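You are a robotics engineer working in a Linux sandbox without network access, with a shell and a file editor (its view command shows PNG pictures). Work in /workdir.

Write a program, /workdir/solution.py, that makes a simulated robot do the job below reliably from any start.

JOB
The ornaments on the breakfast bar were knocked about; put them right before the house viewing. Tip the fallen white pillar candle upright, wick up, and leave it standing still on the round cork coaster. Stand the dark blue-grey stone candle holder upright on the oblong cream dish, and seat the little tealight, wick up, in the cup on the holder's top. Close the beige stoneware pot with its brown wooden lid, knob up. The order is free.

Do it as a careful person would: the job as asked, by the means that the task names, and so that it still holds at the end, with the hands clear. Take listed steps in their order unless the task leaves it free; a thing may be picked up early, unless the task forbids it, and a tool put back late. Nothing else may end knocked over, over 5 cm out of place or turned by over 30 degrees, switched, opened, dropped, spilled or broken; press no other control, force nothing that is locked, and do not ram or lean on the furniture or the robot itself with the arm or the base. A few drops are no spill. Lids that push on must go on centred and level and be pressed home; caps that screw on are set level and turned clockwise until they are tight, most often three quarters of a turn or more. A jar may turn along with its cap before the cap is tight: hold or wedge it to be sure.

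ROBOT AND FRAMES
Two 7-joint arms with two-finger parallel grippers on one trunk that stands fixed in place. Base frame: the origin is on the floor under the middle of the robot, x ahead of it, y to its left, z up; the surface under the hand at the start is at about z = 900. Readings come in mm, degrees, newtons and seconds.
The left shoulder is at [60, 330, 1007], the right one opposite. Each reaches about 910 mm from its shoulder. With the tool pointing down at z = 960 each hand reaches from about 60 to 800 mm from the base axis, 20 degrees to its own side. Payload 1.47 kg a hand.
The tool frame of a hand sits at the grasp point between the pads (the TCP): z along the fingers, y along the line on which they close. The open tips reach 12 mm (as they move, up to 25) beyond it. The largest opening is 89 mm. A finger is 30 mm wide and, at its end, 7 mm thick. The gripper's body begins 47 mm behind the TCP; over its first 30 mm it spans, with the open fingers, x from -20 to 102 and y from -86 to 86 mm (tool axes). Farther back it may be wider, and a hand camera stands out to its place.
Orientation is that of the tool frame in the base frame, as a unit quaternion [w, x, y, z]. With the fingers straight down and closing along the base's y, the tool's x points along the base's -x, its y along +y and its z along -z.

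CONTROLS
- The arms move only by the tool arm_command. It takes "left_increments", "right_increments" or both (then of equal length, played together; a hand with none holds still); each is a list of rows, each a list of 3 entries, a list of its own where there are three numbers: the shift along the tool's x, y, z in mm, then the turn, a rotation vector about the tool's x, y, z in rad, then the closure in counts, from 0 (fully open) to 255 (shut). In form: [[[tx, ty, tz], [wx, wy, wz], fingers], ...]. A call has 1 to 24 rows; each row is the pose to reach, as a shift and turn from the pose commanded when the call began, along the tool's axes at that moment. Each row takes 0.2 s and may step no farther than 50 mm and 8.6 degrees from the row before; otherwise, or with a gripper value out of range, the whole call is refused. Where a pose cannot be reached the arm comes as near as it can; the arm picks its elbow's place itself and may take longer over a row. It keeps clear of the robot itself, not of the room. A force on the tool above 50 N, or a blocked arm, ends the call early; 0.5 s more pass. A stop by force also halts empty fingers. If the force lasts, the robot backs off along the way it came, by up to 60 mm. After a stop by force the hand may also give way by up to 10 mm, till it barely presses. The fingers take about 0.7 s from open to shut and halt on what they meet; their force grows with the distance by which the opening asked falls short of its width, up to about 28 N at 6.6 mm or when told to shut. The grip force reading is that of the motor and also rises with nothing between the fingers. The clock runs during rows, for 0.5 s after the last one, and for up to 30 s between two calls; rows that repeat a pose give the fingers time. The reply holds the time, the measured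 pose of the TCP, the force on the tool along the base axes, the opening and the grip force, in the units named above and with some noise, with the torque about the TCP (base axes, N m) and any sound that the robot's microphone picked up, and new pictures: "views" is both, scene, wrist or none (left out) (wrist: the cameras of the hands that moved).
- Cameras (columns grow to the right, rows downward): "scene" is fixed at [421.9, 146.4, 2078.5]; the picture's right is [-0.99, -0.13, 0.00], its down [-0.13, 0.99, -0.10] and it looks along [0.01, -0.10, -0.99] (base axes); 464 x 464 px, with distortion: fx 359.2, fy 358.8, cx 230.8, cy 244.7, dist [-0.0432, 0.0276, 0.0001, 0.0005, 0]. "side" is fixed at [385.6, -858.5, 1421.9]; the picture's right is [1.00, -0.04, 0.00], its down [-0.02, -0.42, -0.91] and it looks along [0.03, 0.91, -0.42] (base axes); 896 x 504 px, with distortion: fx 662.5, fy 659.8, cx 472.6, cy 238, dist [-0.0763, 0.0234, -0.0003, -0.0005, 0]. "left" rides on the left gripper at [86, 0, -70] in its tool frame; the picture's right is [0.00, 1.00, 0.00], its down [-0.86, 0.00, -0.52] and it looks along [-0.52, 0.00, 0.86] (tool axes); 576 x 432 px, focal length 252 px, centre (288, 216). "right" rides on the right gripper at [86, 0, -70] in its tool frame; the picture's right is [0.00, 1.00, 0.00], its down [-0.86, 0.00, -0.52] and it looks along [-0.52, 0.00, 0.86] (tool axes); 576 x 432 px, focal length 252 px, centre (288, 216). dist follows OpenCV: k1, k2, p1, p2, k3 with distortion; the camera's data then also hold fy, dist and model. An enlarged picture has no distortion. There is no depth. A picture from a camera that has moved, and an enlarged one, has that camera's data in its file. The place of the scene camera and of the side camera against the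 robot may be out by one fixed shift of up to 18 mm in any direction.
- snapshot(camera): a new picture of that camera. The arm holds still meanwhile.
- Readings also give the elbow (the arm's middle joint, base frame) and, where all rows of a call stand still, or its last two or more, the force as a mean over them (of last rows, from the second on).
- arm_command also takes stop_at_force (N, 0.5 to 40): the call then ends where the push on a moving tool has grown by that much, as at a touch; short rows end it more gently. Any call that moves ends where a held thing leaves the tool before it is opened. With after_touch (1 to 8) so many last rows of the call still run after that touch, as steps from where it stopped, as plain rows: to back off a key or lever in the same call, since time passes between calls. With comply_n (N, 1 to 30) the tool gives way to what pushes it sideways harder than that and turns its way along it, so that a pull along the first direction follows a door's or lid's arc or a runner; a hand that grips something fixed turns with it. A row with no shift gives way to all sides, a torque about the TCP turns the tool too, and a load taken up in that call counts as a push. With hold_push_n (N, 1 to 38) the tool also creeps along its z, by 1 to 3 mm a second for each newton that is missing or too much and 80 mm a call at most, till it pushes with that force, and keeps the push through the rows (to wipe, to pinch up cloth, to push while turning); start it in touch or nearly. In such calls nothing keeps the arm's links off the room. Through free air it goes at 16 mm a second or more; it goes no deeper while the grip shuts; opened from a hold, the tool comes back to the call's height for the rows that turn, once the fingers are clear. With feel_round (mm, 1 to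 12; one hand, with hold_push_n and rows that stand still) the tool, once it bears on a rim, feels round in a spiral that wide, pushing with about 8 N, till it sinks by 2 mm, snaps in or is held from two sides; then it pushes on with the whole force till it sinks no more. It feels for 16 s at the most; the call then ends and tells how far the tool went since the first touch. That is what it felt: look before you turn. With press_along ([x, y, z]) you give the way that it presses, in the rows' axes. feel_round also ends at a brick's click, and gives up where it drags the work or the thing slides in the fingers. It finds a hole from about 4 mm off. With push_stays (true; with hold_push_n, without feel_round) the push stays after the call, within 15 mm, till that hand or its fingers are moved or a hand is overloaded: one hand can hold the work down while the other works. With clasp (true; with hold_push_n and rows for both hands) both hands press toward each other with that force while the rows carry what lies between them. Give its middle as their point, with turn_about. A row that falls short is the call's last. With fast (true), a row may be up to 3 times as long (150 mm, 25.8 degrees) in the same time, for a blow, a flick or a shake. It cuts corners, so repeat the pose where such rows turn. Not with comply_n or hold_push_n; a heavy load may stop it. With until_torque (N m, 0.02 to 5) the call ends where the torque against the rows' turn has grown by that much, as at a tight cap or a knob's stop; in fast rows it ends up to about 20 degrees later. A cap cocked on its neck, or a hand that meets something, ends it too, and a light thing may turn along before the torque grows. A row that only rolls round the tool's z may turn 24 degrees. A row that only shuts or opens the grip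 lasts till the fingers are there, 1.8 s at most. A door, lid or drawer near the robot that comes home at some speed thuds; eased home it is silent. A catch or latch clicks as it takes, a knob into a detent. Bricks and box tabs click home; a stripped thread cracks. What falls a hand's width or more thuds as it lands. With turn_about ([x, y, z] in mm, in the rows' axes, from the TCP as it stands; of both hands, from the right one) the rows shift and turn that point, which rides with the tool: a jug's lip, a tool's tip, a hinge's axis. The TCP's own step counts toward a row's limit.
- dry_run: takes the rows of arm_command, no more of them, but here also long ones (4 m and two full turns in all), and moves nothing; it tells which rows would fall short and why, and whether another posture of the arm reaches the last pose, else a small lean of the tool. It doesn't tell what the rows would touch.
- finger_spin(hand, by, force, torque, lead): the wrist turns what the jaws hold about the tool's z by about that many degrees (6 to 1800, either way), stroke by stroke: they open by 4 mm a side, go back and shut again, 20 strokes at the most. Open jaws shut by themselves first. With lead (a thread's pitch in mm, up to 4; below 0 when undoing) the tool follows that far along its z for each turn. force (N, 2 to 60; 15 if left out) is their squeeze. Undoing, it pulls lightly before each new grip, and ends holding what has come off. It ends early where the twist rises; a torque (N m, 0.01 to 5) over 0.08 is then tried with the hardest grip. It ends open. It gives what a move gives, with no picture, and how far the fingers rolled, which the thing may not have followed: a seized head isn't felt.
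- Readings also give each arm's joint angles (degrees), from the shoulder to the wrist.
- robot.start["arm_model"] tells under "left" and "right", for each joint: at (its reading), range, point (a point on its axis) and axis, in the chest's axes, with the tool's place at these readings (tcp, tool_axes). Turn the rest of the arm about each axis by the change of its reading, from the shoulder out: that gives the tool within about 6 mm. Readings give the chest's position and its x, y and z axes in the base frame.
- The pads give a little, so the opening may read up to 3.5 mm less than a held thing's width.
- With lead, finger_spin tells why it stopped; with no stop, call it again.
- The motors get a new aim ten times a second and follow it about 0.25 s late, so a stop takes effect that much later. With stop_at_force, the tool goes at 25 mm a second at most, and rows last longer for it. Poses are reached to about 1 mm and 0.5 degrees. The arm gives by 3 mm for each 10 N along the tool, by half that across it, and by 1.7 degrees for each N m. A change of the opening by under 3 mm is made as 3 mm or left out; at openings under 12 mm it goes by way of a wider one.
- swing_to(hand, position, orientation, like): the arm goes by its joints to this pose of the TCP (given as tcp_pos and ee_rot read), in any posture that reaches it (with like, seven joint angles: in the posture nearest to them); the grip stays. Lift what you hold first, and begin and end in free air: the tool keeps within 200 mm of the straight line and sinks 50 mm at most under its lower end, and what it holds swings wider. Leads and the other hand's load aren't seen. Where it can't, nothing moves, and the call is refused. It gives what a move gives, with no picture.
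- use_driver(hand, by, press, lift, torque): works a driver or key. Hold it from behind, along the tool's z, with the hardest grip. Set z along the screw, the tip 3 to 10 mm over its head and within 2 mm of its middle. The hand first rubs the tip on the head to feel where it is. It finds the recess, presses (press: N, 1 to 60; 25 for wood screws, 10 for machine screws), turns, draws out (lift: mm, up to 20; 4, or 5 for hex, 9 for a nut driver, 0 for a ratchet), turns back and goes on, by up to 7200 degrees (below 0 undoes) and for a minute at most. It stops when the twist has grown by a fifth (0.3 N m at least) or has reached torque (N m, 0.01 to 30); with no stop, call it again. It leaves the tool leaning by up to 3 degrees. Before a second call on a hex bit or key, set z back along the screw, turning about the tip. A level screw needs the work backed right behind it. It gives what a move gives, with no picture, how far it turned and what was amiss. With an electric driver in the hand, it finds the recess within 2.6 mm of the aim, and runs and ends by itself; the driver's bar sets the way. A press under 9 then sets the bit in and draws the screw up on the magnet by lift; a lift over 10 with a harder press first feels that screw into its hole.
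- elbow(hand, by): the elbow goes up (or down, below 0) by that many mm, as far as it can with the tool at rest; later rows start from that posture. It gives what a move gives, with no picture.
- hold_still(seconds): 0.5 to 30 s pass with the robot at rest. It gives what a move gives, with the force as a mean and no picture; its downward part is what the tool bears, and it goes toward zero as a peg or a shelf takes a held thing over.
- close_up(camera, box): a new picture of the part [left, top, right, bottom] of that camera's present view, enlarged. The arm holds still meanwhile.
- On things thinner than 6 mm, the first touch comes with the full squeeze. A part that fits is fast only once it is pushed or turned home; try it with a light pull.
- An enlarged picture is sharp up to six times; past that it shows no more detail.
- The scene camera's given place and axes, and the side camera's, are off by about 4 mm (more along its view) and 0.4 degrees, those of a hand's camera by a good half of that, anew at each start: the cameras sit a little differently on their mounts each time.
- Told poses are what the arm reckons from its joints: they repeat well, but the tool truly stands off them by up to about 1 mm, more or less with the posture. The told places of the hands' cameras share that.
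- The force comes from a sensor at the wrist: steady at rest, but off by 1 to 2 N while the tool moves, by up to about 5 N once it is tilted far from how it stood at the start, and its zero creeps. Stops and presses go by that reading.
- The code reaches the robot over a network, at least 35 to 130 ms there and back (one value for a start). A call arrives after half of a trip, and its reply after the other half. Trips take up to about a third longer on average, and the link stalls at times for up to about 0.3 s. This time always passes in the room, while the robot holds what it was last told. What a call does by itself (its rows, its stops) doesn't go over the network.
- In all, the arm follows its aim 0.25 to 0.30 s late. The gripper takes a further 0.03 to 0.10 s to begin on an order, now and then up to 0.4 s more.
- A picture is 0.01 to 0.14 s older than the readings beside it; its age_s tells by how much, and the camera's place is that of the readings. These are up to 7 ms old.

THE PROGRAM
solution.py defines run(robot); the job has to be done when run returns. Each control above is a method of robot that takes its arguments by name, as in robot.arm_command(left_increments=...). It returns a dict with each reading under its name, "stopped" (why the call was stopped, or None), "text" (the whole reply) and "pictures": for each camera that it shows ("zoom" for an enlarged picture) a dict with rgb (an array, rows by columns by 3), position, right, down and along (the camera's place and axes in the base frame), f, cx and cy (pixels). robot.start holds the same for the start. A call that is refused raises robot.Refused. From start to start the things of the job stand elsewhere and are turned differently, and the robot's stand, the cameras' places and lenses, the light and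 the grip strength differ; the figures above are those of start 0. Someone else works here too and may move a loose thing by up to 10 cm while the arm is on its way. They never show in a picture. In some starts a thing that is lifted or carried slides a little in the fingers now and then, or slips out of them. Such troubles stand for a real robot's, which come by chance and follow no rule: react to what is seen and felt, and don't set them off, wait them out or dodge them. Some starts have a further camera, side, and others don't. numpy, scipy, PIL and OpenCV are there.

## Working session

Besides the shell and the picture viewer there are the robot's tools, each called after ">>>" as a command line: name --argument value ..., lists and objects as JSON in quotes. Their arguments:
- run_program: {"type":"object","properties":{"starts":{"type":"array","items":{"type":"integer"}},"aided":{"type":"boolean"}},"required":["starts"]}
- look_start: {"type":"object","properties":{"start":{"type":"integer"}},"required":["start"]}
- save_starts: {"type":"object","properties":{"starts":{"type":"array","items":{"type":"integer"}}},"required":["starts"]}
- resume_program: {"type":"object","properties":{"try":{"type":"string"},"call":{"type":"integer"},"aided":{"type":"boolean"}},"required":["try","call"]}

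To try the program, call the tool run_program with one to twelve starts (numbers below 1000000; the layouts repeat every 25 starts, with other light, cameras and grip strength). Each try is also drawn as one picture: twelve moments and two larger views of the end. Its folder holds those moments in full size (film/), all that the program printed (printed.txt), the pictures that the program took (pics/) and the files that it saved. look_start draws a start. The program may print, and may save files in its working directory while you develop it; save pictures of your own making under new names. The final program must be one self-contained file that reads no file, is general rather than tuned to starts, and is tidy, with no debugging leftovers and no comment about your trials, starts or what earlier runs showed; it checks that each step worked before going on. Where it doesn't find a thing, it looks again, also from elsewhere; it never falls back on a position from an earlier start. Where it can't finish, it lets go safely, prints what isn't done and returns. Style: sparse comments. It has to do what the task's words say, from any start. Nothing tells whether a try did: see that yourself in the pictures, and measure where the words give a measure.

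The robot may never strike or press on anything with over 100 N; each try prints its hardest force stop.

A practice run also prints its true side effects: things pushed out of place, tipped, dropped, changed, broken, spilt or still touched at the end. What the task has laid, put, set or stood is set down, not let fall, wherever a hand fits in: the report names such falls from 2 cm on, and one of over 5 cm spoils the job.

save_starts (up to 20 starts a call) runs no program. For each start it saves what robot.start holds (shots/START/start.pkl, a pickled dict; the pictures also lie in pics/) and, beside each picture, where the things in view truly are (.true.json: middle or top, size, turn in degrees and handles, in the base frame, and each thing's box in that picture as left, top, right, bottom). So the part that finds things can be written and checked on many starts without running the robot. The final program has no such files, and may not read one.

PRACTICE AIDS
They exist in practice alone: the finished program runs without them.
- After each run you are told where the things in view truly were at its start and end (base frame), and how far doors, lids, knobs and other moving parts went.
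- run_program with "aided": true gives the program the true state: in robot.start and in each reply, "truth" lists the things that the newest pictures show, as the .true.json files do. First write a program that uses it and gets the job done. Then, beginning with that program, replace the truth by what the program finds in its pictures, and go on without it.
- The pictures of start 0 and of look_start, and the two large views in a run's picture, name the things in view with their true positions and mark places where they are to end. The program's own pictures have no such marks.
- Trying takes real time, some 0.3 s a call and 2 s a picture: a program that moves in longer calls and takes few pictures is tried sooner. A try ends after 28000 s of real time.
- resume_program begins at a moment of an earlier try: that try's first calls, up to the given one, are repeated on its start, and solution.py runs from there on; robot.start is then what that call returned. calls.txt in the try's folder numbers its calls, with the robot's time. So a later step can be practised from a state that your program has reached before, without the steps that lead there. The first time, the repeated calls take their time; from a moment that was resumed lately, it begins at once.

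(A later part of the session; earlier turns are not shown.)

```bash
cd /workdir; cat src/a_kin.py src/b_world.py
```

```text
from contextlib import suppress
from dataclasses import dataclass, replace
from itertools import product

import cv2
import numpy as np
from scipy import ndimage
from scipy.spatial.transform import Rotation

TABLE = 900.0
UP = np.array([0.0, 0.0, 1.0])
FLAT = np.array([1.0, 1.0, 0.0])
WIDE_OPEN = 88.8


def norm(v):
    return np.linalg.norm(v, axis=-1)


def unit(v):
    v = np.asarray(v, float)
    return v / (norm(v)[..., None] + 1e-12)


def scaled(amount, v):
    return np.asarray(amount, float)[..., None] * v


def rot(v):
    v = np.asarray(v, float)
    return Rotation.from_rotvec(v.reshape(-1, 3)).as_matrix().reshape(v.shape + (3,))


def rotvec(R):
    return Rotation.from_matrix(R.reshape(-1, 3, 3)).as_rotvec().reshape(R.shape[:-1])


def apply(R, v):
    return np.einsum("...ij,...j->...i", R, v)


def inverse(R):
    return np.swapaxes(R, -1, -2)


def heading(yaw):
    return np.stack([np.cos(yaw), np.sin(yaw), np.zeros_like(yaw, float)], -1)


def bearing(v):
    return np.arctan2(v[..., 1], v[..., 0])


def aim(yaw, tilt):
    """Tool axes with the camera on the side of yaw and the fingers tilted that way."""
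    return rot(scaled(yaw, UP)) @ rot(scaled(tilt, [0, -1, 0])) @ np.diag([1.0, -1, -1])


def turning(one, other):
    """The rotation vector that takes one direction to the other."""
    return np.arccos(np.clip(one @ other, -1, 1)) * unit(np.cross(one, other) + [1e-9, 0, 0])


def grid(low, high, step):
    xs, ys = (np.arange(a, b, step) for a, b in zip(low, high))
    return np.stack(np.meshgrid(xs, ys, [0.0], indexing="ij"), -1)[:, :, 0]


def fingertip(opening):
    """How far the tips reach beyond the TCP: they swing on 55 mm links."""
    return np.sqrt(55.0 ** 2 - (opening / 2 - 8.9) ** 2) - 30.0


class Kinematics:
    def __init__(self, model, chest):
        self.at = np.radians(model["at"])
        self.low, self.high = np.radians(model["range"]).T
        self.point = np.array(model["point"]) + chest
        self.axis = unit(model["axis"])
        self.tcp = np.array(model["tcp"]) + chest
        self.tool = Rotation.from_matrix(np.array(model["tool_axes"]).T).as_matrix()
        self.shoulder = self.point[0]

    def forward(self, q):
        R, t = np.tile(np.eye(3), (len(q), 1, 1)), np.zeros((len(q), 3))
        turns = rot(scaled(q - self.at, self.axis))
        points, axes = [], []
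        for i in range(7):
            points.append(R @ self.point[i] + t)
            axes.append(R @ self.axis[i])
            R = R @ turns[:, i]
            t = points[i] - R @ self.point[i]
        return np.stack(points, 1), np.stack(axes, 1), R @ self.tcp + t, R @ self.tool

    def follow(self, q, p, R, rounds):
        """Least joint motion to the poses, as the arm does it; also gives the miss in mm."""
        for _ in range(rounds):
            points, axes, here, facing = self.forward(q)
            error = np.hstack([(p - here) / 250, rotvec(R @ inverse(facing))])
            J = np.concatenate([np.cross(axes, here[:, None] - points) / 250, axes], 2)
            step = apply(J, np.linalg.solve(inverse(J) @ J + 1e-3 * np.eye(6), error[..., None])[..., 0])
            step /= np.maximum(1, np.abs(step).max(1, keepdims=True) / 0.5)
            q = np.clip(q + step, self.low, self.high)
        return q, 250 * norm(error)

    def postures(self, p, R, swivel):
        """Elbow-up postures for the poses, with the elbow swung aside by about swivel."""
        q = np.tile(np.radians([0.0, 0, 0, 100, 0, 60, 0]), (len(p), 1))
        q[:, 0] = bearing(p - 200 * R[:, :, 2] - self.shoulder) * self.axis[0, 2] + swivel
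        q[:, 2] = -swivel
        _, axes, _, facing = self.forward(q)
        roll = (rotvec(R @ inverse(facing)) * axes[:, 6]).sum(1)
        q[:, 6] = np.clip(roll, self.low[6], self.high[6])
        return self.follow(q, p, R, 14)

    def strain(self, q, elbow, wrist):
        """A cost for joints near their ends, a low or inward elbow, and a wrist near either arm's column."""
        room = np.degrees(np.minimum(q - self.low, self.high - q))
        room[:, 3] = np.minimum(room[:, 3], np.degrees(q[:, 3]) - 22)
        low = self.shoulder[2] + 100 - elbow[:, 2]
        inward = (self.shoulder[1] - elbow[:, 1]) * np.sign(self.shoulder[1]) - 260
        gaps = norm((wrist[:, None] - self.shoulder * [(1, 1, 1), (1, -1, 1)]) * FLAT) - (120, 245)
        return 4 * np.exp(-room / 7).sum(1) + np.exp(low / 35) + np.exp(inward / 30) + 4 * np.exp(-gaps / 14).sum(1)


class Part:
    """A convex body from rings of (radius, height, how plainly the ring shows as a crease)."""

    def __init__(self, sides, profile, stretch=(0, 0, 0), turn=0):
        radius, height, crease = np.array(profile, float).T
        around = heading(np.radians((np.arange(sides) + 0.5) * 360 / sides + turn))
        rings = scaled(radius[:, None] / np.cos(np.pi / sides), around) + scaled(height[:, None], UP)
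        rings += np.sign(around) * stretch
        across, upward = np.roll(rings, -1, 1) - rings, np.diff(rings, axis=0)
        walls, cap = unit(np.cross(across[:-1], upward)), np.tile(UP, (1, sides, 1))
        faces = np.concatenate([-cap, walls, cap])
        starts, spans, one, other = (np.concatenate(pair).reshape(-1, 3) for pair in (
            (rings, rings[:-1]), (across, upward), (faces[:-1], np.roll(walls, 1, 1)), (faces[1:], walls)))
        counts = np.ceil(norm(spans) / (norm(np.ptp(rings, axis=(0, 1))) / 24)).astype(int)
        edge = np.repeat(np.arange(len(spans)), counts)
        along = np.concatenate([(np.arange(n) + 0.5) / n for n in counts])
        self.corners = rings.reshape(-1, 3)
        self.points = starts[edge] + scaled(along, spans[edge])
        self.spans = spans[edge] / counts[edge, None]
        self.normals = np.stack([one[edge], other[edge]])
        self.crease = np.r_[np.repeat(crease, sides), np.zeros(upward.size // 3)][edge]

    def showing(self, eye):
        """How plainly each edge point shows from there."""
        one, other = (self.normals * (eye - self.points)).sum(-1) > 0
        return np.where(one != other, 1.0, one * self.crease)


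PARTS = {
    "candle": [Part(48, [(34, 0, 0.5), (34, 114.5, 0.3)])],
    "dish": [Part(32, [(20, 0, 0), (32.5, 12, 0), (32.5, 14, 0)], stretch=(62.5, 27.5, 0))],
    "holder": [Part(6, [(33.1, 0, 0), (33.1, 44, 0), (27, 62, 0)], turn=22),
               Part(8, [(20, 62, 0), (25.9, 69, 0), (29.4, 80, 0), (31.9, 100, 0), (31.5, 111, 0), (27.8, 121, 0.2),
                        (23.9, 124, 0), (19.6, 124, 1)])],
    "pot": [Part(32, [(39.2, 0, 0), (39.8, 73, 0.7), (35.5, 73, 0.7)])],
    "coaster": [Part(32, [(49.7, 0, 0), (49.7, 4, 0)])],
    "lid": [Part(24, [(41.3, 5.3, 0), (41.3, 14, 0.2)]), Part(16, [(6, 16.5, 0), (9.2, 25, 0), (5.9, 32, 0.3)])],
    "tealight": [Part(32, [(18.5, 0, 0), (18.9, 15.3, 1)])],
}
# Each thing's bulk as discs (radius, from, to) along its axis, measured from its foot.
DISCS = {
    "candle": [(34, 0, 117)],
    "coaster": [(50, 0, 6)],
    "holder": [(38, 0, 62), (33, 62, 124)],
    "dish": [(64, 0, 16)],
    "tealight": [(19, 0, 17)],
    "lid": [(42, 0, 16.5), (9.5, 16.5, 32)],
    "pot": [(40, 0, 75)],
}
TRAYS = {"coaster", "dish"}


@dataclass
class Goal:
    """What a thing belongs on, how high its foot then is, and by how many mm and degrees it may be off."""
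    onto: str
    rise: float
    aside: float
    lean: float


GOALS = {"candle": Goal("coaster", 6, 10, 5), "lid": Goal("pot", 70, 4, 2.5),
         "holder": Goal("dish", 6, 10, 5), "tealight": Goal("holder", 107, 5, 8)}


@dataclass
class Thing:
    name: str
    foot: np.ndarray
    R: np.ndarray

    @property
    def parts(self):
        return PARTS[self.name]

    @property
    def axis(self):
        return self.R[:, 2]

    @property
    def height(self):
        return self.parts[-1].corners[:, 2].max()

    @property
    def middle(self):
        return self.at(self.height / 2)

    @property
    def corners(self):
        return self.placed(np.concatenate([part.corners for part in self.parts]))

    @property
    def top(self):
        return self.corners[:, 2].max()

    @property
    def radius(self):
        return DISCS[self.name][0][0]

    @property
    def lean(self):
        return np.degrees(norm(turning(self.axis, UP)))

    @property
    def upright(self):
        return self.lean < 55

    @property
    def overturned(self):
        return self.lean > 130

    def at(self, height):
        return self.foot + scaled(height, self.axis)

    def placed(self, points):
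        return self.foot + points @ self.R.T

    def moved(self, shift, turn=np.eye(3), pivot=None):
        pivot = self.middle if pivot is None else pivot
        return replace(self, foot=pivot + turn @ (self.foot - pivot) + shift, R=turn @ self.R)

    def reversed(self):
        return self.moved(0, rot(np.pi * self.R[:, 1]))

    def tipped(self, lean):
        thing = self.moved(0, rot(np.radians([lean, 0, 0])))
        return thing.moved(UP * (TABLE - thing.corners[:, 2].min()))

    def distance(self, points):
        x, y, along = np.moveaxis((points - self.foot) @ self.R, -1, 0)
        across = np.hypot(np.maximum(np.abs(x) - 37, 0) if self.name == "dish" else x, y)
        gaps = []
        for radius, low, high in DISCS[self.name]:
            out, over = across - radius, np.maximum(low - along, along - high)
            gaps.append(np.hypot(np.maximum(out, 0), np.maximum(over, 0)) + np.minimum(np.maximum(out, over), 0))
        return np.min(gaps, 0)

    def spheres(self):
        rows = []
        for radius, low, high in DISCS[self.name]:
            size = min(radius, high - low, 16) / 2
            ring = heading(np.arange(8) * np.pi / 4) @ self.R.T * (radius - size)
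            for level in np.linspace(low + size, high - size, 1 + int((high - low) // 35)):
                rows += [[*point, size, 5] for point in self.at(level) + ring]
        return np.array(rows)


def goal_on(under, name):
    return Thing(name, under.at(GOALS[name].rise), np.eye(3))


def tool_spheres(opening):
    """The hand as rows of x, y, z, radius and the gap that counts as near."""
    h, tip = opening / 2, fingertip(opening)
    half = [(x, h + 3.5, tip - 3.5, 3.5, 1.5) for x in (-11.5, 0, 11.5)]
    half += [(x, h + 6.5, tip - 18, 6.5, 1.5) for x in (-9, 9)]
    half += [(0, h + 14, tip - 40, 14, 2), (0, h + 28, tip - 62, 12, 4), (0, h + 30, tip - 80, 12, 4),
             (0, 28, -69, 22, 2), (0, 22, -100, 30, 5), (0, 14, -135, 38, 8)]
    middle = [(0, 0, -69, 22, 2), (0, 0, -185, 45, 10), (0, 0, -250, 50, 12), (-45, 0, -86, 21, 5),
              (-45, 0, -108, 21, 5), (88, 0, -78, 22, 5), (55, 0, -108, 12, 5)]
    return np.array(half + [(x, -y, *rest) for x, y, *rest in half] + middle, float)


def arm_spheres(points, axes):
    elbow, wrist = points[:, 3], points[:, 5]
    forearm = scaled(((elbow - wrist) * axes[:, 4]).sum(1), axes[:, 4])
    centres = [wrist + k * axes[:, 5] for k in (-40, 40)] + [elbow + k * axes[:, 3] for k in (-85, 85)]
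    centres += [wrist + k * forearm for k in (0.25, 0.5, 0.75, 1)]
    return np.stack(centres, 1), np.array([[50, 12]] * 2 + [[62, 15]] * 6, float)


class World:
    def __init__(self):
        self.things = {}
        self.blocked = {name: [] for name in GOALS}
        self.clutter = lambda points: np.full(points.shape[:-1], 500.0)

    def besides(self, *names):
        return [thing for name, thing in self.things.items() if name not in names]

    def gap(self, points, skip=()):
        return np.min([points[..., 2] - TABLE] + [thing.distance(points) for thing in self.besides(*skip)], 0)

    def nearness(self, centres, sizes, skip=()):
        """About 1 where a sphere touches something, toward 0 where all are well clear."""
        radius, near = sizes[..., 0], sizes[..., 1]
        in_clutter = (radius - self.clutter(centres) - 5) / np.maximum(near, 9)
        depth = np.maximum((radius - self.gap(centres, skip)) / near, in_clutter)
        return np.where(depth > 0, 1 + depth, np.exp(np.minimum(depth, 0))).max(-1)

    def in_sight(self, point, eye, skip):
        line = point + scaled(np.linspace(0, 1, 80), eye - point)
        return min(self.gap(line, skip).min(), self.clutter(line).min()) > 10

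    def goal(self, name):
        return goal_on(self.things[GOALS[name].onto], name)

    def in_place(self, name):
        goal = GOALS[name]
        if name not in self.things or goal.onto not in self.things:
            return False
        off = self.things[name].foot - self.goal(name).foot
        return norm(off * FLAT) < goal.aside and abs(off[2]) < 6 and self.things[name].lean < goal.lean

    def free_spots(self, name, near):
        """The named thing upright at places with room all round, the nearest first."""
        spots = grid((380, -250), (640, 400), 40).reshape(-1, 3)
        probes = spots + UP * (TABLE + 45)
        room = np.min([self.clutter(probes)] + [thing.distance(probes) for thing in self.besides(name)], 0)
        spots = spots[room > 110]
        return [Thing(name, spot + UP * TABLE, np.eye(3)) for spot in spots[np.argsort(norm((spots - near) * FLAT))]]
```

```bash
cd /workdir; cat src/c_see.py
```

```text
CAMERA_PLACE = np.array([86.0, 0.0, -70.7])
CAMERA_AXES = rot([0, -np.arcsin(0.517), 0]) @ np.array([[0, -1.0, 0], [1, 0, 0], [0, 0, 1]])
# The outline of an open finger as its camera sees it, in tool axes.
FINGER_OUTLINE = np.array([(15.4, 51.6, -4), (15.4, 51.6, 11.1), (15.4, 46.1, 11.1), (14.4, 44.4, 11.5),
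                           (-14.4, 44.4, 11.5), (-14.4, 44.4, -16)])
# Least and greatest tones of each thing, against those of the bar.
TONES = {
    "candle": [(0.1, -0.15, -0.29), (0.8, -0.04, -0.13)],
    "coaster": [(-0.2, -0.02, 0.0), (0.45, 0.11, 0.13)],
    "holder": [(-0.6, -0.15, -0.35), (-0.1, -0.06, -0.23)],
    "dish": [(0.25, -0.14, -0.22), (0.75, -0.06, -0.08)],
    "tealight": [(0.1, -0.16, -0.29), (0.8, -0.04, -0.12)],
    "lid": [(-0.5, 0.06, -0.12), (0.2, 0.24, 0.11)],
    "pot": [(-0.55, -0.03, -0.05), (0.25, 0.12, 0.14)],
}
# The ratings from which on a thing counts as seen: anywhere, and where it is expected.
SEEN, SEEN_AGAIN = 0.3, 0.21
# How far up the pads a held thing pivots, the slack of its fit, and the slides, swings and rolls to start from.
GRIP_PLAY = {
    "candle": (11, [4, 0.5, 4, 0.012, 0.15, 0.012], range(0, 50, 7), range(-72, 73, 12), (0,)),
    "holder": (11, [4, 0.5, 4, 0.04, 0.15, 0.012], range(0, 25, 6), range(-28, 29, 7), (0, -10, 10)),
    "lid": (5, [0.5, 0.5, 2, 0.06, 0.06, 0.012], (0,), (0, -8, 8), (0, -8, 8)),
    "tealight": (5, [0.5, 0.5, 3, 0.012, 0.02, 0.012], (0, 4, 8), (0,), (0,)),
}
WORK_AREA = np.array([(220.0, -560.0), (860.0, 640.0)])


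def sample(image, pixels):
    """The image at pixels given as complex numbers, column + i row."""
    where = np.zeros((pixels.size // 256 + 1, 256), np.complex64)
    where.ravel()[:pixels.size] = pixels.ravel()
    found = cv2.remap(image, where[..., None].view(np.float32), None, cv2.INTER_LINEAR)
    return found.reshape(where.size, -1)[:pixels.size].reshape(pixels.shape + image.shape[2:])


def blur(image, sigma):
    return cv2.GaussianBlur(image, (0, 0), sigma)


def tones(rgb):
    """Brightness, red over green and green over blue, all as logarithms."""
    mix = np.array([[1 / 3, 1 / 3, 1 / 3], [1, -1, 0], [0, 1, -1]], np.float32)
    return cv2.transform(np.log(rgb.astype(np.float32) + 20), mix)


def crisp_edges(tone):
    """Crisp edges as vectors up to 1 long, at twice the angle of their normal."""
    smooth = np.dstack([blur(tone[..., 0], 0.8), 2 * blur(tone[..., 1:], 1.3)])
    slope = cv2.Scharr(smooth, -1, 1, 0) + 1j * cv2.Scharr(smooth, -1, 0, 1)
    doubled = ((slope / 32) ** 2).sum(-1)
    strength, normal = np.sqrt(np.abs(doubled)), np.exp(0.5j * np.angle(doubled))
    rows, columns = np.indices(strength.shape)
    beside = sum(sample(strength, columns + 1j * rows + step * normal) for step in (-2, 2)) / 2
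    ridge = np.maximum(strength - beside, 0)
    ridge /= cv2.dilate(ridge, np.ones((5, 5))) + 0.003 + 5 * np.mean(ridge[ridge < 0.02])
    ridge[[0, 1, 2, -3, -2, -1]] = ridge[:, [0, 1, 2, -3, -2, -1]] = 0
    return np.dstack([(ridge * normal ** 2).real, (ridge * normal ** 2).imag]).astype(np.float32)


def hand_hulls(opening):
    """Convex hulls of what a hand's camera sees of that hand."""
    h, tip = opening / 2, fingertip(opening)
    finger = [(h - 1, tip + 1), (h + 9, tip + 1), (h + 13, tip - 16), (h + 13, tip - 55), (h - 2, tip - 55)]
    links = [(h, tip - 39), (h + 17, tip - 39), (h + 48, tip - 80), (h - 10, tip - 60)]
    hulls = [[(x, side * y, z) for x in (-17, 17) for y, z in hull] for hull in (finger, links) for side in (-1, 1)]
    return [np.array(hull) for hull in hulls + [list(product((-20, 19), (-45, 45), (-46, -62)))]]


class View:
    """A hand camera's picture, taken at tool pose (p, R)."""

    def __init__(self, picture, p, R, opening, mount=CAMERA_PLACE, bar_tone=None):
        self.eye, self.axes = p + R @ mount, R @ CAMERA_AXES
        self.f, self.centre = picture["f"], picture["cx"] - 0.5 + 1j * (picture["cy"] - 0.5)
        self.tone = tones(picture["rgb"])
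        self.edges = crisp_edges(self.tone)
        self.bar_tone, self.cache = bar_tone, {}
        self.free = np.ones(self.tone.shape[:2], np.float32)
        for hull in hand_hulls(opening):
            self.paint(self.free, p + hull @ R.T, 0)

    def project(self, points):
        x, y, z = np.moveaxis((points - self.eye) @ self.axes, -1, 0)
        return self.centre + self.f * (x + 1j * y) / np.maximum(z, 5)

    def paint(self, image, corners, value):
        pixels = self.project(corners)
        outline = cv2.convexHull(np.c_[pixels.real, pixels.imag].round().astype(np.int32))
        cv2.fillConvexPoly(image, outline, float(value))
        cv2.polylines(image, [outline], True, float(value), 4)

    def distance_to(self, thing, part):
        return norm(thing.placed(part.corners.mean(0)) - self.eye)

    def depths(self, things):
        """For each pixel, how far off the nearest part is that covers it."""
        depth = self.free * 9999
        parts = [(self.distance_to(thing, part), thing.placed(part.corners))
                 for thing in things for part in thing.parts]
        for distance, corners in sorted(parts, key=lambda pair: -pair[0]):
            if ((corners - self.eye) @ self.axes[:, 2]).min() > 5:
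                self.paint(depth, corners, distance)
        return depth * self.free

    def outline(self, thing, others=None):
        """The thing's edge points, their normals in the picture, their lengths and which are in sight."""
        depth = None if others is None else self.depths([thing, *others])
        rows = []
        for part in thing.parts:
            weight = part.showing((self.eye - thing.foot) @ thing.R)
            points, spans = thing.placed(part.points[weight > 0]), part.spans[weight > 0] @ thing.R.T
            pixels = self.project(points)
            run = self.project(points + spans) - pixels + 1e-9
            seen = np.ones(len(points)) if depth is None else sample(depth, pixels) > self.distance_to(thing, part) - 1
            length = weight[weight > 0] * np.abs(run) * norm(points - self.eye) / self.f
            rows.append((points, 1j * run / np.abs(run), length, seen))
        return [np.concatenate(column) for column in zip(*rows)]

    def response(self, pixels, normals, spread=0):
        """How well edges run through the pixels, give or take spread pixels."""
        spread = round(2 * spread) / 2
        if spread not in self.cache:
            self.cache[spread] = blur(self.edges, spread) * np.hypot(1, 1.2 * spread) if spread else self.edges
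        found = sample(self.cache[spread], pixels)
        return found[..., 0] * (normals ** 2).real + found[..., 1] * (normals ** 2).imag

    def likeness(self, name, points):
        """How well the colour seen at the points suits the named thing."""
        if name not in self.cache:
            tone = blur(self.tone, 1.5) - self.bar_tone
            excess = (tone - np.clip(tone, *TONES[name])) / (0.15, 0.045, 0.06)
            self.cache[name] = (np.exp(-(excess ** 2).sum(-1)) * self.free).astype(np.float32)
        return sample(self.cache[name], self.project(points))

    def shows(self, points):
        return sample(self.free, self.project(points))

    def share_in_sight(self, thing, others):
        _, _, length, seen = self.outline(thing, others)
        return seen @ length / length.sum()

    def bar_tones(self):
        points = grid(*WORK_AREA, 8).reshape(-1, 3) + UP * TABLE
        return sample(self.tone, self.project(points[self.shows(points) > 0.99]))


def fit(thing, views, slack, reach, others=(), axes=np.eye(3), pivot=None):
    """Draws the thing's outline onto edges up to reach mm away; slack is its freedom to shift and turn."""
    state = np.zeros(6)
    pivot = thing.middle if pivot is None else pivot
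    shifts, turns = np.split(np.kron(np.eye(2), axes) * slack, 2)
    posed = thing
    for shrink in np.r_[np.geomspace(1, 0.12, 7), 0, 0]:
        A, b = np.eye(6), -state
        for view in views:
            points, normals, length, seen = view.outline(posed, others)
            scale = view.f / norm(posed.middle - view.eye)
            width = max(shrink * reach * scale / 1.5, 1.1)
            steps = np.linspace(-2.5, 2.5, 2 * int(3 * width) + 1) * width
            pixels = view.project(points)
            pull = np.maximum(view.response(pixels[:, None] + steps * normals[:, None], normals[:, None]), 0) ** 2
            pull *= np.exp(-0.5 * (steps / width) ** 2)
            total = pull.sum(1)
            weight = seen * length * total / (total + 0.3) / (width ** 2 * 6)
            nudges = shifts.T[:, None] + np.cross(turns.T[:, None], points - pivot - shifts @ state)
            J = ((view.project(points + 1e-3 * nudges) - pixels) * normals.conj()).real * 1e3
            A = A + J * weight @ J.T
            b = b + J @ (weight * (pull @ steps) / (total + 1e-9))
        state = state + np.linalg.solve(A, b)
        posed = thing.moved(shifts @ state, rot(turns @ state), pivot)
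    return posed


def rating(thing, views, others=(), shaded=False):
    """From 0 to 1, how well the pictures bear out the thing's outline and, unless it is shaded, its colour."""
    matched = coloured = sighted = 0
    for view in views:
        points, normals, length, seen = view.outline(thing, others)
        share = seen * length / length.sum()
        near = view.project(points)[:, None] + np.linspace(-0.8, 0.8, 3) * normals[:, None]
        matched += share @ view.response(near, normals[:, None]).max(1)
        coloured += share @ view.likeness(thing.name, points + 0.25 * (thing.middle - points))
        sighted += share.sum()
    return matched / (sighted + 0.1) * (1 if shaded else min(1, 1.6 * coloured / (sighted + 1e-9)))


def resting(name, height, yaw, lean=0, spin=0):
    """The named thing over the origin, with its foot at that height, or its middle if it is not upright."""
    thing = Thing(name, np.zeros(3), Rotation.from_euler("ZYZ", (yaw, lean, spin), degrees=True).as_matrix())
    return thing.moved(UP * (TABLE + height) - (0 if thing.upright else thing.middle))


def rests(name):
    """The ways in which the named thing may stand or lie."""
    ways = [(0, yaw) for yaw in {"dish": range(0, 180, 9), "holder": range(0, 180, 15)}.get(name, [0])]
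    if name == "candle":
        ways += [(34, yaw, 90) for yaw in range(0, 180, 12)] + [(47, yaw, 78) for yaw in range(0, 360, 12)]
    if name == "holder":
        ways += [(34, yaw, 90, -face) for yaw, face in product(range(0, 360, 15), (22, 82, 142))]
    return [resting(name, *way) for way in ways]


def perches(goal):
    """The ways in which a thing may sit askew at about the height of its goal, over the origin."""
    level = goal.moved(UP * (9 if goal.name == "tealight" else 5) - goal.foot * FLAT)
    sizes = (0.2, 0.5, 0.75) if goal.name == "tealight" else (0.2,)
    leans = [0.06 * heading(0.0)] + [size * heading(k * np.pi / 4) for size, k in product(sizes, range(8))]
    spins = np.radians(range(0, 180, 30) if goal.name == "holder" else [0])
    return [level.moved(0, rot(lean) @ rot(spin * UP)) for lean, spin in product(leans, spins)]


def scan(pose, views, depths, places, step):
    """A rough rating of the pose shifted to each of the places."""
    matched, coloured, sighted = np.zeros((3, len(places)))
    tiles = np.round(places / 140) @ [1, 100, 0]
    for tile, (view, depth) in product(np.unique(tiles), zip(views, depths)):
        inside = tiles == tile
        thing = pose.moved(places[inside].mean(0))
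        points, normals, length, _ = (column[::2] for column in view.outline(thing))
        shifts, share = (places[inside] - places[inside].mean(0))[:, None], length / length.sum()
        pixels = view.project(points + shifts)
        seen = sample(depth, pixels) > norm(thing.middle + shifts - view.eye)
        spread = min(0.45 * step * view.f / norm(thing.middle - view.eye), 5)
        matched[inside] += (seen * np.minimum(view.response(pixels, normals, spread), 0.8)) @ share
        coloured[inside] += (seen * view.likeness(pose.name, points + 0.25 * (thing.middle - points) + shifts)) @ share
        sighted[inside] += seen @ share
    return matched / (sighted + 0.3) * np.minimum(1, 1.6 * coloured / (sighted + 1e-9))


def settle(thing, views, others, reach=8):
    """Fits a thing that rests where it is thought to be."""
    if thing.lean > 3 and not thing.overturned:
        return fit(thing, views, [10, 10, 5, 0.1, 0.1, 0.15], reach, others)
    spin = 0.15 if thing.name in ("dish", "holder") or thing.overturned else 0
    return fit(thing, views, [10, 10, 0.3, 0, 0, spin], reach, others)


def confirmed(things, views):
    """Those of the things that the views show where they were."""
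    kept = {}
    for name, thing in things.items():
        others = [other for other in things.values() if other is not thing]
        posed = settle(thing, views, others)
        if rating(posed, views, others) > SEEN_AGAIN and norm(posed.middle - thing.middle) < 8:
            kept[name] = thing
    return {**covered(things, kept), **kept}


def covered(known, seen):
    """Those of the known things that one of the seen things lies on, and so may hide."""
    pairs = [(seen[name], known[goal.onto]) for name, goal in GOALS.items() if name in seen and goal.onto in known]
    return {under.name: under for over, under in pairs if over.distance(under.at(under.height)) < 15}


def supported(thing, others):
    """The thing set on any tray that lies under it, or None where another thing already is."""
    for other in others:
        names = {thing.name, other.name}
        gap = other.distance(thing.middle * FLAT + UP * (TABLE + 3))
        if not (names & TRAYS and names & GOALS.keys()):
            if other.distance(thing.middle) < 0.4 * thing.radius:
                return None
        elif other.name in TRAYS and thing.upright and gap < 0:
            thing = thing.moved(UP * (TABLE + 6 - thing.foot[2]))
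    return thing


def likely(poses, area, views, others):
    """The poses at the places in the area where they seem to suit the views, the best first."""
    name = poses[0].name
    step = 4 if name == "tealight" else 6
    places = grid(*area, step).reshape(-1, 3)
    hits, suited, depths = [], {}, [view.depths(others) for view in views]
    for pose in poses:
        level = round(pose.middle[2])
        if level not in suited:
            probes = places[:, None] + UP * level + 0.4 * pose.radius * heading(np.arange(6) * np.pi / 3)
            colour = sum(view.likeness(name, probes) for view in views).sum(1)
            shown = sum(view.shows(probes) for view in views).sum(1)
            suited[level] = places[colour > (0.1 if name == "pot" else 0.35) * shown + 0.5]
        marks = scan(pose, views, depths, suited[level], step)
        hits += [(marks[i], pose.moved(suited[level][i])) for i in np.argsort(-marks)[:60]]
    return [hit for _, hit in sorted(hits, key=lambda pair: -pair[0])]


def distinct(things, count):
    kept = []
    for thing in filter(None, things):
        if all(norm(thing.middle - other.middle) + 60 * norm(thing.R - other.R).max() > 14 for other in kept):
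            kept.append(thing)
        if len(kept) == count:
            break
    return kept


def search(name, views, others, goal=None):
    """Ratings and poses for the named thing on the bar, at its goal or askew near that, the best first."""
    def rated(hits, count, handicap=0.0):
        fits = [settle(hit, views, others) for hit in distinct(hits, count)]
        return [(rating(thing, views, others) - handicap, thing) for thing in fits]

    finds = rated((supported(hit, others) for hit in likely(rests(name), WORK_AREA, views, others)), 7)
    if name == "lid":
        on_knob = [resting(name, 16, 0, 180)] + [resting(name, 17, yaw, 153) for yaw in range(0, 360, 30)]
        finds += rated(likely(on_knob, WORK_AREA, views, others), 6, 0.05)
    if goal:
        finds += rated([goal], 1)
        finds += rated(likely(perches(goal), goal.foot[:2] + [[-100], [100]], views, others), 5, 0.04)
    return sorted(finds, key=lambda pair: -pair[0])


def wick_mark(thing, view):
    """How far a dark speck stands out at the middle of the thing's top."""
    face = grid((-16, -16), (16.1, 16.1), 0.4) + UP * (thing.height - 2)
    shade = sample(view.tone[..., 0], view.project(thing.placed(face)))
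    speck = cv2.morphologyEx(blur(shade, 1.2), cv2.MORPH_BLACKHAT, np.ones((13, 13)))
    return speck[20:-20, 20:-20].max() / (np.percentile(speck, 90) + 0.015)


def camera_mount(pictures):
    """Where a camera truly sits on its tool, told by the open fingers in its pictures."""
    corners = np.stack([FINGER_OUTLINE, FINGER_OUTLINE * (1, -1, 1)])
    spans = np.repeat(np.diff(corners, axis=1), 10, 1)
    points = np.repeat(corners[:, :-1], 10, 1) + scaled(np.tile(np.linspace(0.1, 0.9, 10), 5), spans)
    points, spans = points.reshape(-1, 3), spans.reshape(-1, 3)
    views = [View(picture, np.zeros(3), np.eye(3), WIDE_OPEN) for picture in pictures]
    run = views[0].project(points + spans) - views[0].project(points)
    normals, share = 1j * run / np.abs(run), np.sqrt(np.abs(run)) / np.sqrt(np.abs(run)).sum()
    best = np.zeros(3)
    for step, count, spread in ((1.2, 10, 1.5), (0.4, 5, 1), (0.12, 5, 0)):
        shifts = best + step * np.array(list(product(range(-count, count + 1), repeat=3)))
        pixels = views[0].project(points - shifts[:, None])
        marks = np.mean([view.response(pixels, normals, spread) @ share for view in views], 0)
        best = shifts[marks.argmax()]
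    return CAMERA_PLACE + best


def clutter(views, things):
    """A function for the distance to all else on the bar: what no picture sees past to the bare top."""
    step = 10.0
    heights = np.arange(45, 480, step)
    cells = grid(*(WORK_AREA + [(90, -100), (100, 200)]), step)[:, :, None] + scaled(TABLE + heights, UP)
    bare, foreign = np.zeros((2, *cells.shape[:-1]), int)
    for view in views:
        plain = (blur(view.tone, 1.5) - view.bar_tone > (-0.75, -0.11, -0.10)).all(-1).astype(np.uint8)
        plain = cv2.dilate(cv2.erode(plain, np.ones((9, 9))), np.ones((5, 5)))
        unexplained = cv2.erode((view.depths(things) > 9000).astype(np.uint8), np.ones((5, 5)))
        pixels = view.project(cells)
        bare += sample(unexplained & plain, pixels)
        foreign += sample(unexplained & (1 - plain), pixels)
    solid = (bare == 0) & (heights < 390)
    for thing in things:
        solid &= thing.distance(cells) > 14
    layer = ndimage.binary_opening((solid & (foreign > 1))[..., :4].sum(2) > 1, np.ones((3, 3)))
    beside = ndimage.distance_transform_edt(~layer) * step
    for level, height in enumerate(heights):
        spread = ndimage.binary_dilation(layer) & (beside < 12 + 0.1 * height) & (foreign[..., level] > 0)
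        layer = solid[..., level] = ndimage.binary_opening(solid[..., level] & (layer | spread), np.ones((2, 2)))
    field = step * np.where(solid, -ndimage.distance_transform_edt(solid), ndimage.distance_transform_edt(~solid) - 0.5)

    def distance(points):
        index = (points - cells[0, 0, 0]) / step
        beyond = step * norm(index - np.clip(index, 0, np.array(field.shape) - 1))
        return ndimage.map_coordinates(field, np.moveaxis(index, -1, 0), order=1, mode="nearest") + beyond

    return distance if solid.any() else World().clutter


def in_grip(thing, view, p, R, opening):
    """The best rating and pose of a held thing, which may have slid down, swung or rolled between the pads."""
    depth, slack, slides, swings, rolls = GRIP_PLAY[thing.name]
    pads, across = p + R[:, 2] * (fingertip(opening) - depth), R[:, 1]
    axes = np.column_stack([unit(np.cross(across, UP)), across, UP])
    squeeze = R @ np.diag([1, min(1, opening / 68) if thing.name == "candle" else 1, 1]) @ R.T
    thing = replace(thing, R=squeeze @ thing.R)
    starts = [thing.moved(-UP * slide, rot(axes @ np.radians([roll, swing, 0])), pads)
              for slide, swing, roll in product(slides, swings, rolls)]
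    fits = [fit(start, [view], slack, 5, (), axes, pads) for start in starts]
    marks = [rating(posed, [view], shaded=True) - 0.15 * norm(turning(posed.axis, thing.axis)) for posed in fits]
    best = fits[np.argmax(marks)]
    return max(marks), replace(best, R=Rotation.from_matrix(np.linalg.solve(squeeze, best.R)).as_matrix())
```

```bash
cd /workdir; cat src/d_plan.py src/e_hand.py
```

```text
@dataclass
class Style:
    """How a thing is held: widths, points on its axis, how far up the pads they lie, and the cost of each tilt."""
    width: float
    opening: float
    levels: tuple
    inset: float
    tilts: dict
    withdraw: float = 0.0
    end_lean: float = 0.0


STANDING = {
    "tealight": Style(38, 54, (5.5,), 0, {0: 0, 8: 0.5, -8: 0.5, 16: 1.2, -16: 1.2, 24: 2.5, -24: 2.5}),
    "lid": Style(18, 36, (19.5,), 0, {0: 0, 9: 0.4, -9: 0.4, 17: 1.2, -17: 1.2}),
    "holder": Style(65, 82, (102,), 10, {15: 1.8, 35: 1.4, 50: 1, 65: 0.3, 75: 0}, withdraw=90),
    "candle": Style(67, 88, (92,), 12, {0: 0, -20: 0, -40: 0.2, 12: 0.6}),
}
LYING = {
    "candle": Style(67, 88, (76, 85), 12, {18: 0.5, 25: 0.2, 32: 0.05, 40: 0, 48: 0.1, 0: 4, -8: 4}),
    "holder": Style(68, 86, (98,), 10, {25: 1, 35: 1, 45: 1, 0: 0.5, -12: 0.2, -24: 0}),
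}
# One grasp cannot turn the lid right over: it is let go at a lean from which it settles knob up.
OVERTURNED = {"lid": Style(82, 89, (10,), 9, {56: 0, 60: 0}, end_lean=71)}
STAND_OFF = 70.0
OVERHEAD = 1230.0
MIDDLE = np.array([460.0, 0.0, TABLE])
# Tool poses to look from, as x, y, z, yaw and tilt for the left hand; the right hand mirrors them.
HOME = (385, 430, 1280, 180, 0)
INNER_POSTS = [(385, 130, 1280, 180, 0)]
FURTHER_POSTS = [[(540, 200, 1260, 0, 31), (655, 300, 1335, 0, 31)],
                 [(400, 60, 1260, -90, 20), (450, 300, 1260, 90, 20), (460, 640, 1300, 180, 0)]]
MARGINS = (22.0, 55.0, 95.0, 150.0)
# Costs from here on mean a collision or a pose out of reach.
TOO_COSTLY = 9.0


def style_of(thing):
    return (STANDING if thing.upright else OVERTURNED if thing.overturned else LYING).get(thing.name)


def grasps(thing):
    """Candidate tool poses on the thing, and how awkward each is."""
    style, rows = style_of(thing), []
    if thing.upright or thing.overturned:
        count = 8 if thing.name == "holder" else 24
        aims = product(bearing(thing.R[:, 0]) + np.arange(count) * 2 * np.pi / count, style.tilts)
        askew = rot(turning(UP if thing.upright else -UP, thing.axis))
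    else:
        # The fingers never lean toward the top, which is to come up; the camera should not see it end-on.
        aims = [(bearing(-thing.axis if tilt > 0 else thing.axis), tilt) for tilt in style.tilts]
        askew = rot(turning(unit(thing.axis * FLAT), thing.axis))
    for (yaw, tilt), level in product(aims, style.levels):
        R = askew @ aim(yaw, np.radians(tilt))
        low_corner = 0 if style.inset else np.clip(tilt * 0.8, -7, 7)
        p = thing.at(level) + (style.inset - fingertip(style.width)) * R[:, 2] + low_corner * R[:, 0]
        rows.append((p, R, style.tilts[tilt]))
    return [np.array(column) for column in zip(*rows)]


class Route:
    """Ways to carry a thing from tool poses (p, R) to its goal: low, and round or over what stands between."""

    def __init__(self, world, thing, goal, p, R, turn=0, margin=0, withdraw=0):
        self.world, self.thing, self.R, self.turn, self.margin = world, thing, R, turn, margin
        leaning = thing.axis if thing.lean < 168 else -R[..., 2]
        self.tipping = np.radians(thing.lean - goal.lean) * unit(np.cross(leaning, UP))
        self.sweep = norm(thing.spheres()[:, :2] - thing.middle[:2]).max() + 40
        self.offset = p - thing.middle
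        self.start = np.broadcast_to(thing.middle, p.shape)
        self.clear = self.start - withdraw * unit(R[..., 2] * FLAT)
        self.end = np.broadcast_to(goal.middle, p.shape)
        self.length = np.max(norm((self.end - self.clear) * FLAT))
        self.bow = self.detour(thing.middle, goal.middle)

    def floor(self, places):
        level = np.full(places.shape[:-1], TABLE)
        for other in self.world.besides(self.thing.name):
            gap = other.distance(places * FLAT + UP * other.middle[2]) - self.sweep
            level = np.maximum(level, other.top + 20 - 1.5 * np.maximum(gap, 0))
        return level

    def detour(self, start, end):
        sizes = np.array([0, 0.12, -0.12, 0.24, -0.24, 0.36, -0.36])
        bows, k = scaled(sizes, np.cross(UP, end - start)), np.linspace(0, 1, 21)
        places = (start + scaled(k, end - start) + scaled(np.sin(np.pi * k), bows[:, None])) * FLAT
        crowded = np.maximum(self.sweep + 30 - self.world.clutter(places + UP * (TABLE + 60)), 0)
        off_bar = np.maximum(min(start[0], end[0], 350) - places[..., 0], 0)
        rise = np.maximum(self.floor(places) - TABLE - MARGINS[0], 0)
        return bows[((rise + 4 * crowded + 20 * off_bar).mean(1) + 30 * np.abs(sizes)).argmin()]

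    def stage(self, middle, progress):
        Q = rot(scaled(self.turn * progress, UP)) @ rot(self.tipping * progress)
        return middle + apply(Q, self.offset), Q @ self.R, middle, Q

    def above(self, place, progress, margin):
        level = np.maximum(self.floor(place), TABLE + margin) + self.thing.height / 2
        return self.stage(place * FLAT + scaled(level, UP), progress)

    def lift(self):
        return [self.above(place, 0, MARGINS[0]) for place in (self.start, self.clear)]

    def travel(self):
        return [self.above(self.clear + (self.end - self.clear) * k + np.sin(np.pi * k) * self.bow, k, self.margin)
                for k in np.linspace(0, 1, 1 + int(max(8, self.length / 30)))]

    def next_leg(self):
        """The stages up to the next look, which comes soon for a tall thing: it would drag if it slid down."""
        stages = self.travel()
        if self.thing.height > 50:
            return stages[:1 + int((len(stages) - 1) * 120 / max(self.length, 120))]
        return stages[:-3] if self.length > 200 else stages

    def landing(self):
        return self.stage(self.end, 1)


class Planner:
    def __init__(self, world, arm):
        self.world, self.arm = world, arm

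    def risk(self, q, opening, skip=(), fingers=True):
        points, axes, p, R = self.arm.forward(q)
        tool = tool_spheres(opening)
        if not fingers:
            tool = tool[tool[:, 2] < fingertip(opening) - 10]
        hand = self.world.nearness(p[:, None] + tool[:, :3] @ inverse(R), tool[:, 3:], skip)
        links = self.world.nearness(*arm_spheres(points, axes))
        return 5 * np.maximum(hand, links) + self.arm.strain(q, points[:, 3], points[:, 5])

    def step(self, q, p, R, *context, **options):
        moved, miss = self.arm.follow(q, p, R, 4)
        jump = np.maximum(np.abs(moved - q).max(1) - 0.6, 0)
        return moved, self.risk(moved, *context, **options) + np.maximum(miss - 2, 0) + 5 * jump

    def reach(self, p, R, opening):
        """Postures for tool poses: which pose each is for, its joints and its cost."""
        swivels = np.radians([-50, -15, 20])
        which = np.repeat(np.arange(len(p)), len(swivels))
        q, miss = self.arm.postures(p[which], R[which], np.tile(swivels, len(p)))
        return which, q, self.risk(q, opening) + np.maximum(miss - 2, 0)

    def ascent(self, q, p, R, home):
        """The posture in free air overhead that has the safest straight way down and swing home."""
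        backs = np.array([90.0, 0, 170, -80])
        ends = p * FLAT + UP * max(OVERHEAD, p[2]) - scaled(backs, unit((p - self.arm.shoulder) * FLAT))
        q, cost = np.tile(q, (len(ends), 1)), np.arange(len(ends)) * 0.2
        for k in np.linspace(0.125, 1, 8):
            q, risk = self.step(q, p + (ends - p) * k, R, WIDE_OPEN)
            cost = cost + risk
        for k in np.linspace(0.1, 0.9, 9):
            cost = cost + self.risk(q + (home - q) * k, WIDE_OPEN) / 3
        return q[cost.argmin()], ends[cost.argmin()]

    def carry(self, thing, goal, onto, q, p, R, style, withdraw=0):
        """The cheapest route for each grasp: its cost, turn and margin."""
        turns, margins = np.array(list(product(np.radians(np.arange(-180, 181, 22.5)), MARGINS))).T
        n, m = len(q), len(turns)
        q, p, R = (np.repeat(a, m, 0) for a in (q, p, R))
        turns, margins = np.tile(turns, n), np.tile(margins, n)
        route = Route(self.world, thing, goal, p, R, turns, margins, withdraw)
        load = thing.spheres()
        cost = np.zeros(len(q))
        for index, (p, R, middle, Q) in enumerate(route.travel()):
            q, risk = self.step(q, p, R, style.width, [thing.name])
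            if index:
                centres = middle[:, None] + (load[:, :3] - thing.middle) @ inverse(Q)
                risk += 5 * self.world.nearness(centres, load[:, 3:], [thing.name])
            cost = np.maximum(cost, risk)
        p, R, middle, Q = route.landing()
        centres = (middle + 12 * UP)[:, None] + (load[:, :3] - thing.middle) @ inverse(Q)
        cost = np.maximum(cost, 5 * self.world.nearness(centres, load[:, 3:], [thing.name, onto]))
        for back in (0, STAND_OFF):
            q, risk = self.step(q, p - back * R[..., 2], R, style.width + 12, [thing.name, onto], fingers=False)
            cost = np.maximum(cost, risk)
        cost += 0.08 * np.abs(turns) + margins / 150
        best = np.arange(n) * m + cost.reshape(n, m).argmin(1)
        return cost[best], turns[best], margins[best]

    def pick(self, thing, goal, onto):
        """The cheapest grasp that also gets the thing to its goal: cost, number and stand-off posture."""
        style = style_of(thing)
        p, R, effort = grasps(thing)
        for tried in self.world.blocked[thing.name]:
            effort = effort + 4 * np.exp(-(norm(rotvec(R @ tried.T)) / 0.5) ** 2)
        which, q, cost = self.reach(p, R, style.opening)
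        p, R, effort = p[which], R[which], effort[which]
        back, risk = self.step(q, p - STAND_OFF * R[..., 2], R, style.opening)
        cost = np.maximum(cost, risk) + effort
        if cost.min() > 2 * TOO_COSTLY:
            return cost.min(), None, None
        order = np.argsort(cost)
        order = order[cost[order] < cost.min() + 4]
        order = order[np.unique(np.round(np.linspace(0, 1, 14) ** 2 * (len(order) - 1)).astype(int))]
        total = cost[order] + self.carry(thing, goal, onto, q[order], p[order], R[order], style, style.withdraw)[0]
        best = order[total.argmin()]
        return total.min(), which[best], back[best]


class Setback(Exception):
    """A step did not go as planned."""


class Blocked(Setback):
    """An arm did not get where it was sent."""


class Link:
    """The robot and its newest readings."""

    def __init__(self, robot):
        self.robot, self.readings = robot, dict(robot.start)

    def call(self, control, **arguments):
        try:
            reply = getattr(self.robot, control)(**arguments)
        except self.robot.Refused as refusal:
            raise Blocked(f"{control} was refused: {refusal}")
        self.readings.update(reply)
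        return reply

    def motion(self, control, **arguments):
        """Gives the reason, in short, if the motion was stopped by what the tool felt."""
        stopped = (self.call(control, **arguments)["stopped"] or "").split(";")[0]
        if "blocked" in stopped:
            raise Blocked(stopped)
        return stopped


class Hand:
    def __init__(self, link, side, world):
        self.link, self.side, self.closure = link, side, 0
        self.arm = Kinematics(link.readings["arm_model"][side], link.readings["chest position"])
        self.planner = Planner(world, self.arm)
        self.mount, self.bar_tone = CAMERA_PLACE, None
        self.load = self.style = self.grasp_axes = None
        self.home, _ = self.post(*HOME)

    def reading(self, name):
        return np.array(self.link.readings[f"{self.side}_{name}"], float)

    @property
    def p(self):
        return self.reading("tcp_pos")

    @property
    def R(self):
        return Rotation.from_quat(np.roll(self.reading("ee_rot"), -1)).as_matrix()

    @property
    def q(self):
        return np.radians(self.reading("joint angles"))

    @property
    def width(self):
        return float(self.reading("grip_width"))

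    @property
    def held(self):
        return Thing(self.load.name, self.p + self.R @ self.load.foot, self.R @ self.load.R)

    @property
    def loaded(self):
        return self.load is not None and self.width > self.style.width - 8

    @property
    def lowest_tip(self):
        return self.p[2] + fingertip(self.width) * self.R[2, 2] - 15 * abs(self.R[2, 0])

    def hold(self, thing):
        self.load = Thing(thing.name, (thing.foot - self.p) @ self.R, self.R.T @ thing.R)

    def shot(self):
        picture = self.link.call("snapshot", camera=self.side)["pictures"][self.side]
        return picture, self.p, self.R, self.width

    def look(self, shot=None):
        return View(*(shot or self.shot()), self.mount, self.bar_tone)

    def zoom(self, view, point, span):
        """An enlarged view, span mm high, of a point in the present view."""
        pixel = view.project(point)
        half = np.array([4 / 3, 1]) * span * view.f / norm(point - view.eye) / 2
        middle = np.clip([pixel.real, pixel.imag], half, view.free.shape[::-1] - half)
        box = np.r_[middle - half, middle + half].round().astype(int).tolist()
        picture = self.link.call("close_up", camera=self.side, box=box)["pictures"]["zoom"]
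        return self.look((picture, self.p, self.R, self.width))

    def calibrate(self):
        shots = [self.shot()]
        self.go_home()
        shots.append(self.shot())
        self.mount = camera_mount([shot[0] for shot in shots])
        self.bar_tone = np.median(np.concatenate([self.look(shot).bar_tones() for shot in shots]), 0)

    def play(self, poses, **options):
        p, R = self.p, self.R
        rows = [[((a - p) @ R).tolist(), rotvec(R.T @ b).tolist(), self.closure] for a, b in poses]
        return self.link.motion("arm_command", **{f"{self.side}_increments": rows}, **options)

    def move(self, poses, pace=30.0, **options):
        """Passes through tool poses, easing in and out; gives the reason if it was stopped."""
        places, axes = (np.array(column) for column in zip((self.p, self.R), *(pose[:2] for pose in poses)))
        turns = rotvec(axes[1:] @ inverse(axes[:-1]))
        marks = np.r_[0, np.cumsum(np.maximum(norm(np.diff(places, axis=0)) / pace, norm(turns) / 0.125) + 1e-6)]
        speeds = np.r_[0.5, np.ones(int(marks[-1])), 0.5]
        at = np.cumsum(speeds) / speeds.sum() * marks[-1]
        legs = np.clip(np.searchsorted(marks, at) - 1, 0, len(turns) - 1)
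        parts = (at - marks[legs]) / np.diff(marks)[legs]
        rows = [(places[i] + (places[i + 1] - places[i]) * k, rot(turns[i] * k) @ axes[i]) for i, k in zip(legs, parts)]
        rows.append(rows[-1])
        size = int(np.ceil(len(rows) / np.ceil(len(rows) / 20)))
        for first in range(0, len(rows), size):
            stopped = self.play(rows[first:first + size], **options)
            if stopped:
                return stopped
        return None

    def go(self, poses, within=6, **options):
        stopped = self.move(poses, **options)
        if stopped or norm(self.p - poses[-1][0]) > within:
            raise Blocked(stopped or f"the {self.side} arm fell short")

    def fingers(self, opening):
        self.closure = int(np.clip(round((89.5 - opening) / 0.3535), 0, 255))
        self.play([(self.p, self.R)] * 3)

    def let_go(self):
        self.load = None
        self.fingers(self.style.opening)
        self.move([(self.p - STAND_OFF * self.R[:, 2], self.R)], pace=20)

    def swing(self, q):
        _, _, p, R = self.arm.forward(q[None])
        orientation = np.roll(Rotation.from_matrix(R[0]).as_quat(), 1)
        stopped = self.link.motion("swing_to", hand=self.side, position=p[0].tolist(),
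                                   orientation=orientation.tolist(), like=np.degrees(q).tolist())
        if stopped:
            raise Blocked(stopped)

    def raise_elbow(self):
        sag = self.arm.shoulder[2] + 190 - self.reading("elbow")[2]
        if sag > 70:
            self.link.motion("elbow", hand=self.side, by=float(sag))

    def post(self, x, y, z, yaw, tilt):
        """The posture for a place to look from, and its cost."""
        side = np.sign(self.arm.shoulder[1])
        p, R = np.array([[x, side * y, z]]), aim(*np.radians([[side * yaw], [tilt]]))
        _, q, cost = self.planner.reach(p, R, WIDE_OPEN)
        return q[cost.argmin()], cost.min()

    def go_home(self):
        if self.p[2] < OVERHEAD - 10:
            _, overhead = self.planner.ascent(self.q, self.p, self.R, self.home)
            self.move([(overhead, self.R)])
        if self.p[2] < OVERHEAD - 80:
            self.go([(self.p * FLAT + UP * OVERHEAD, self.R)], within=120)
        if self.closure:
            self.fingers(90)
        if np.abs(self.q - self.home).max() > 0.1:
            self.swing(self.home)
```

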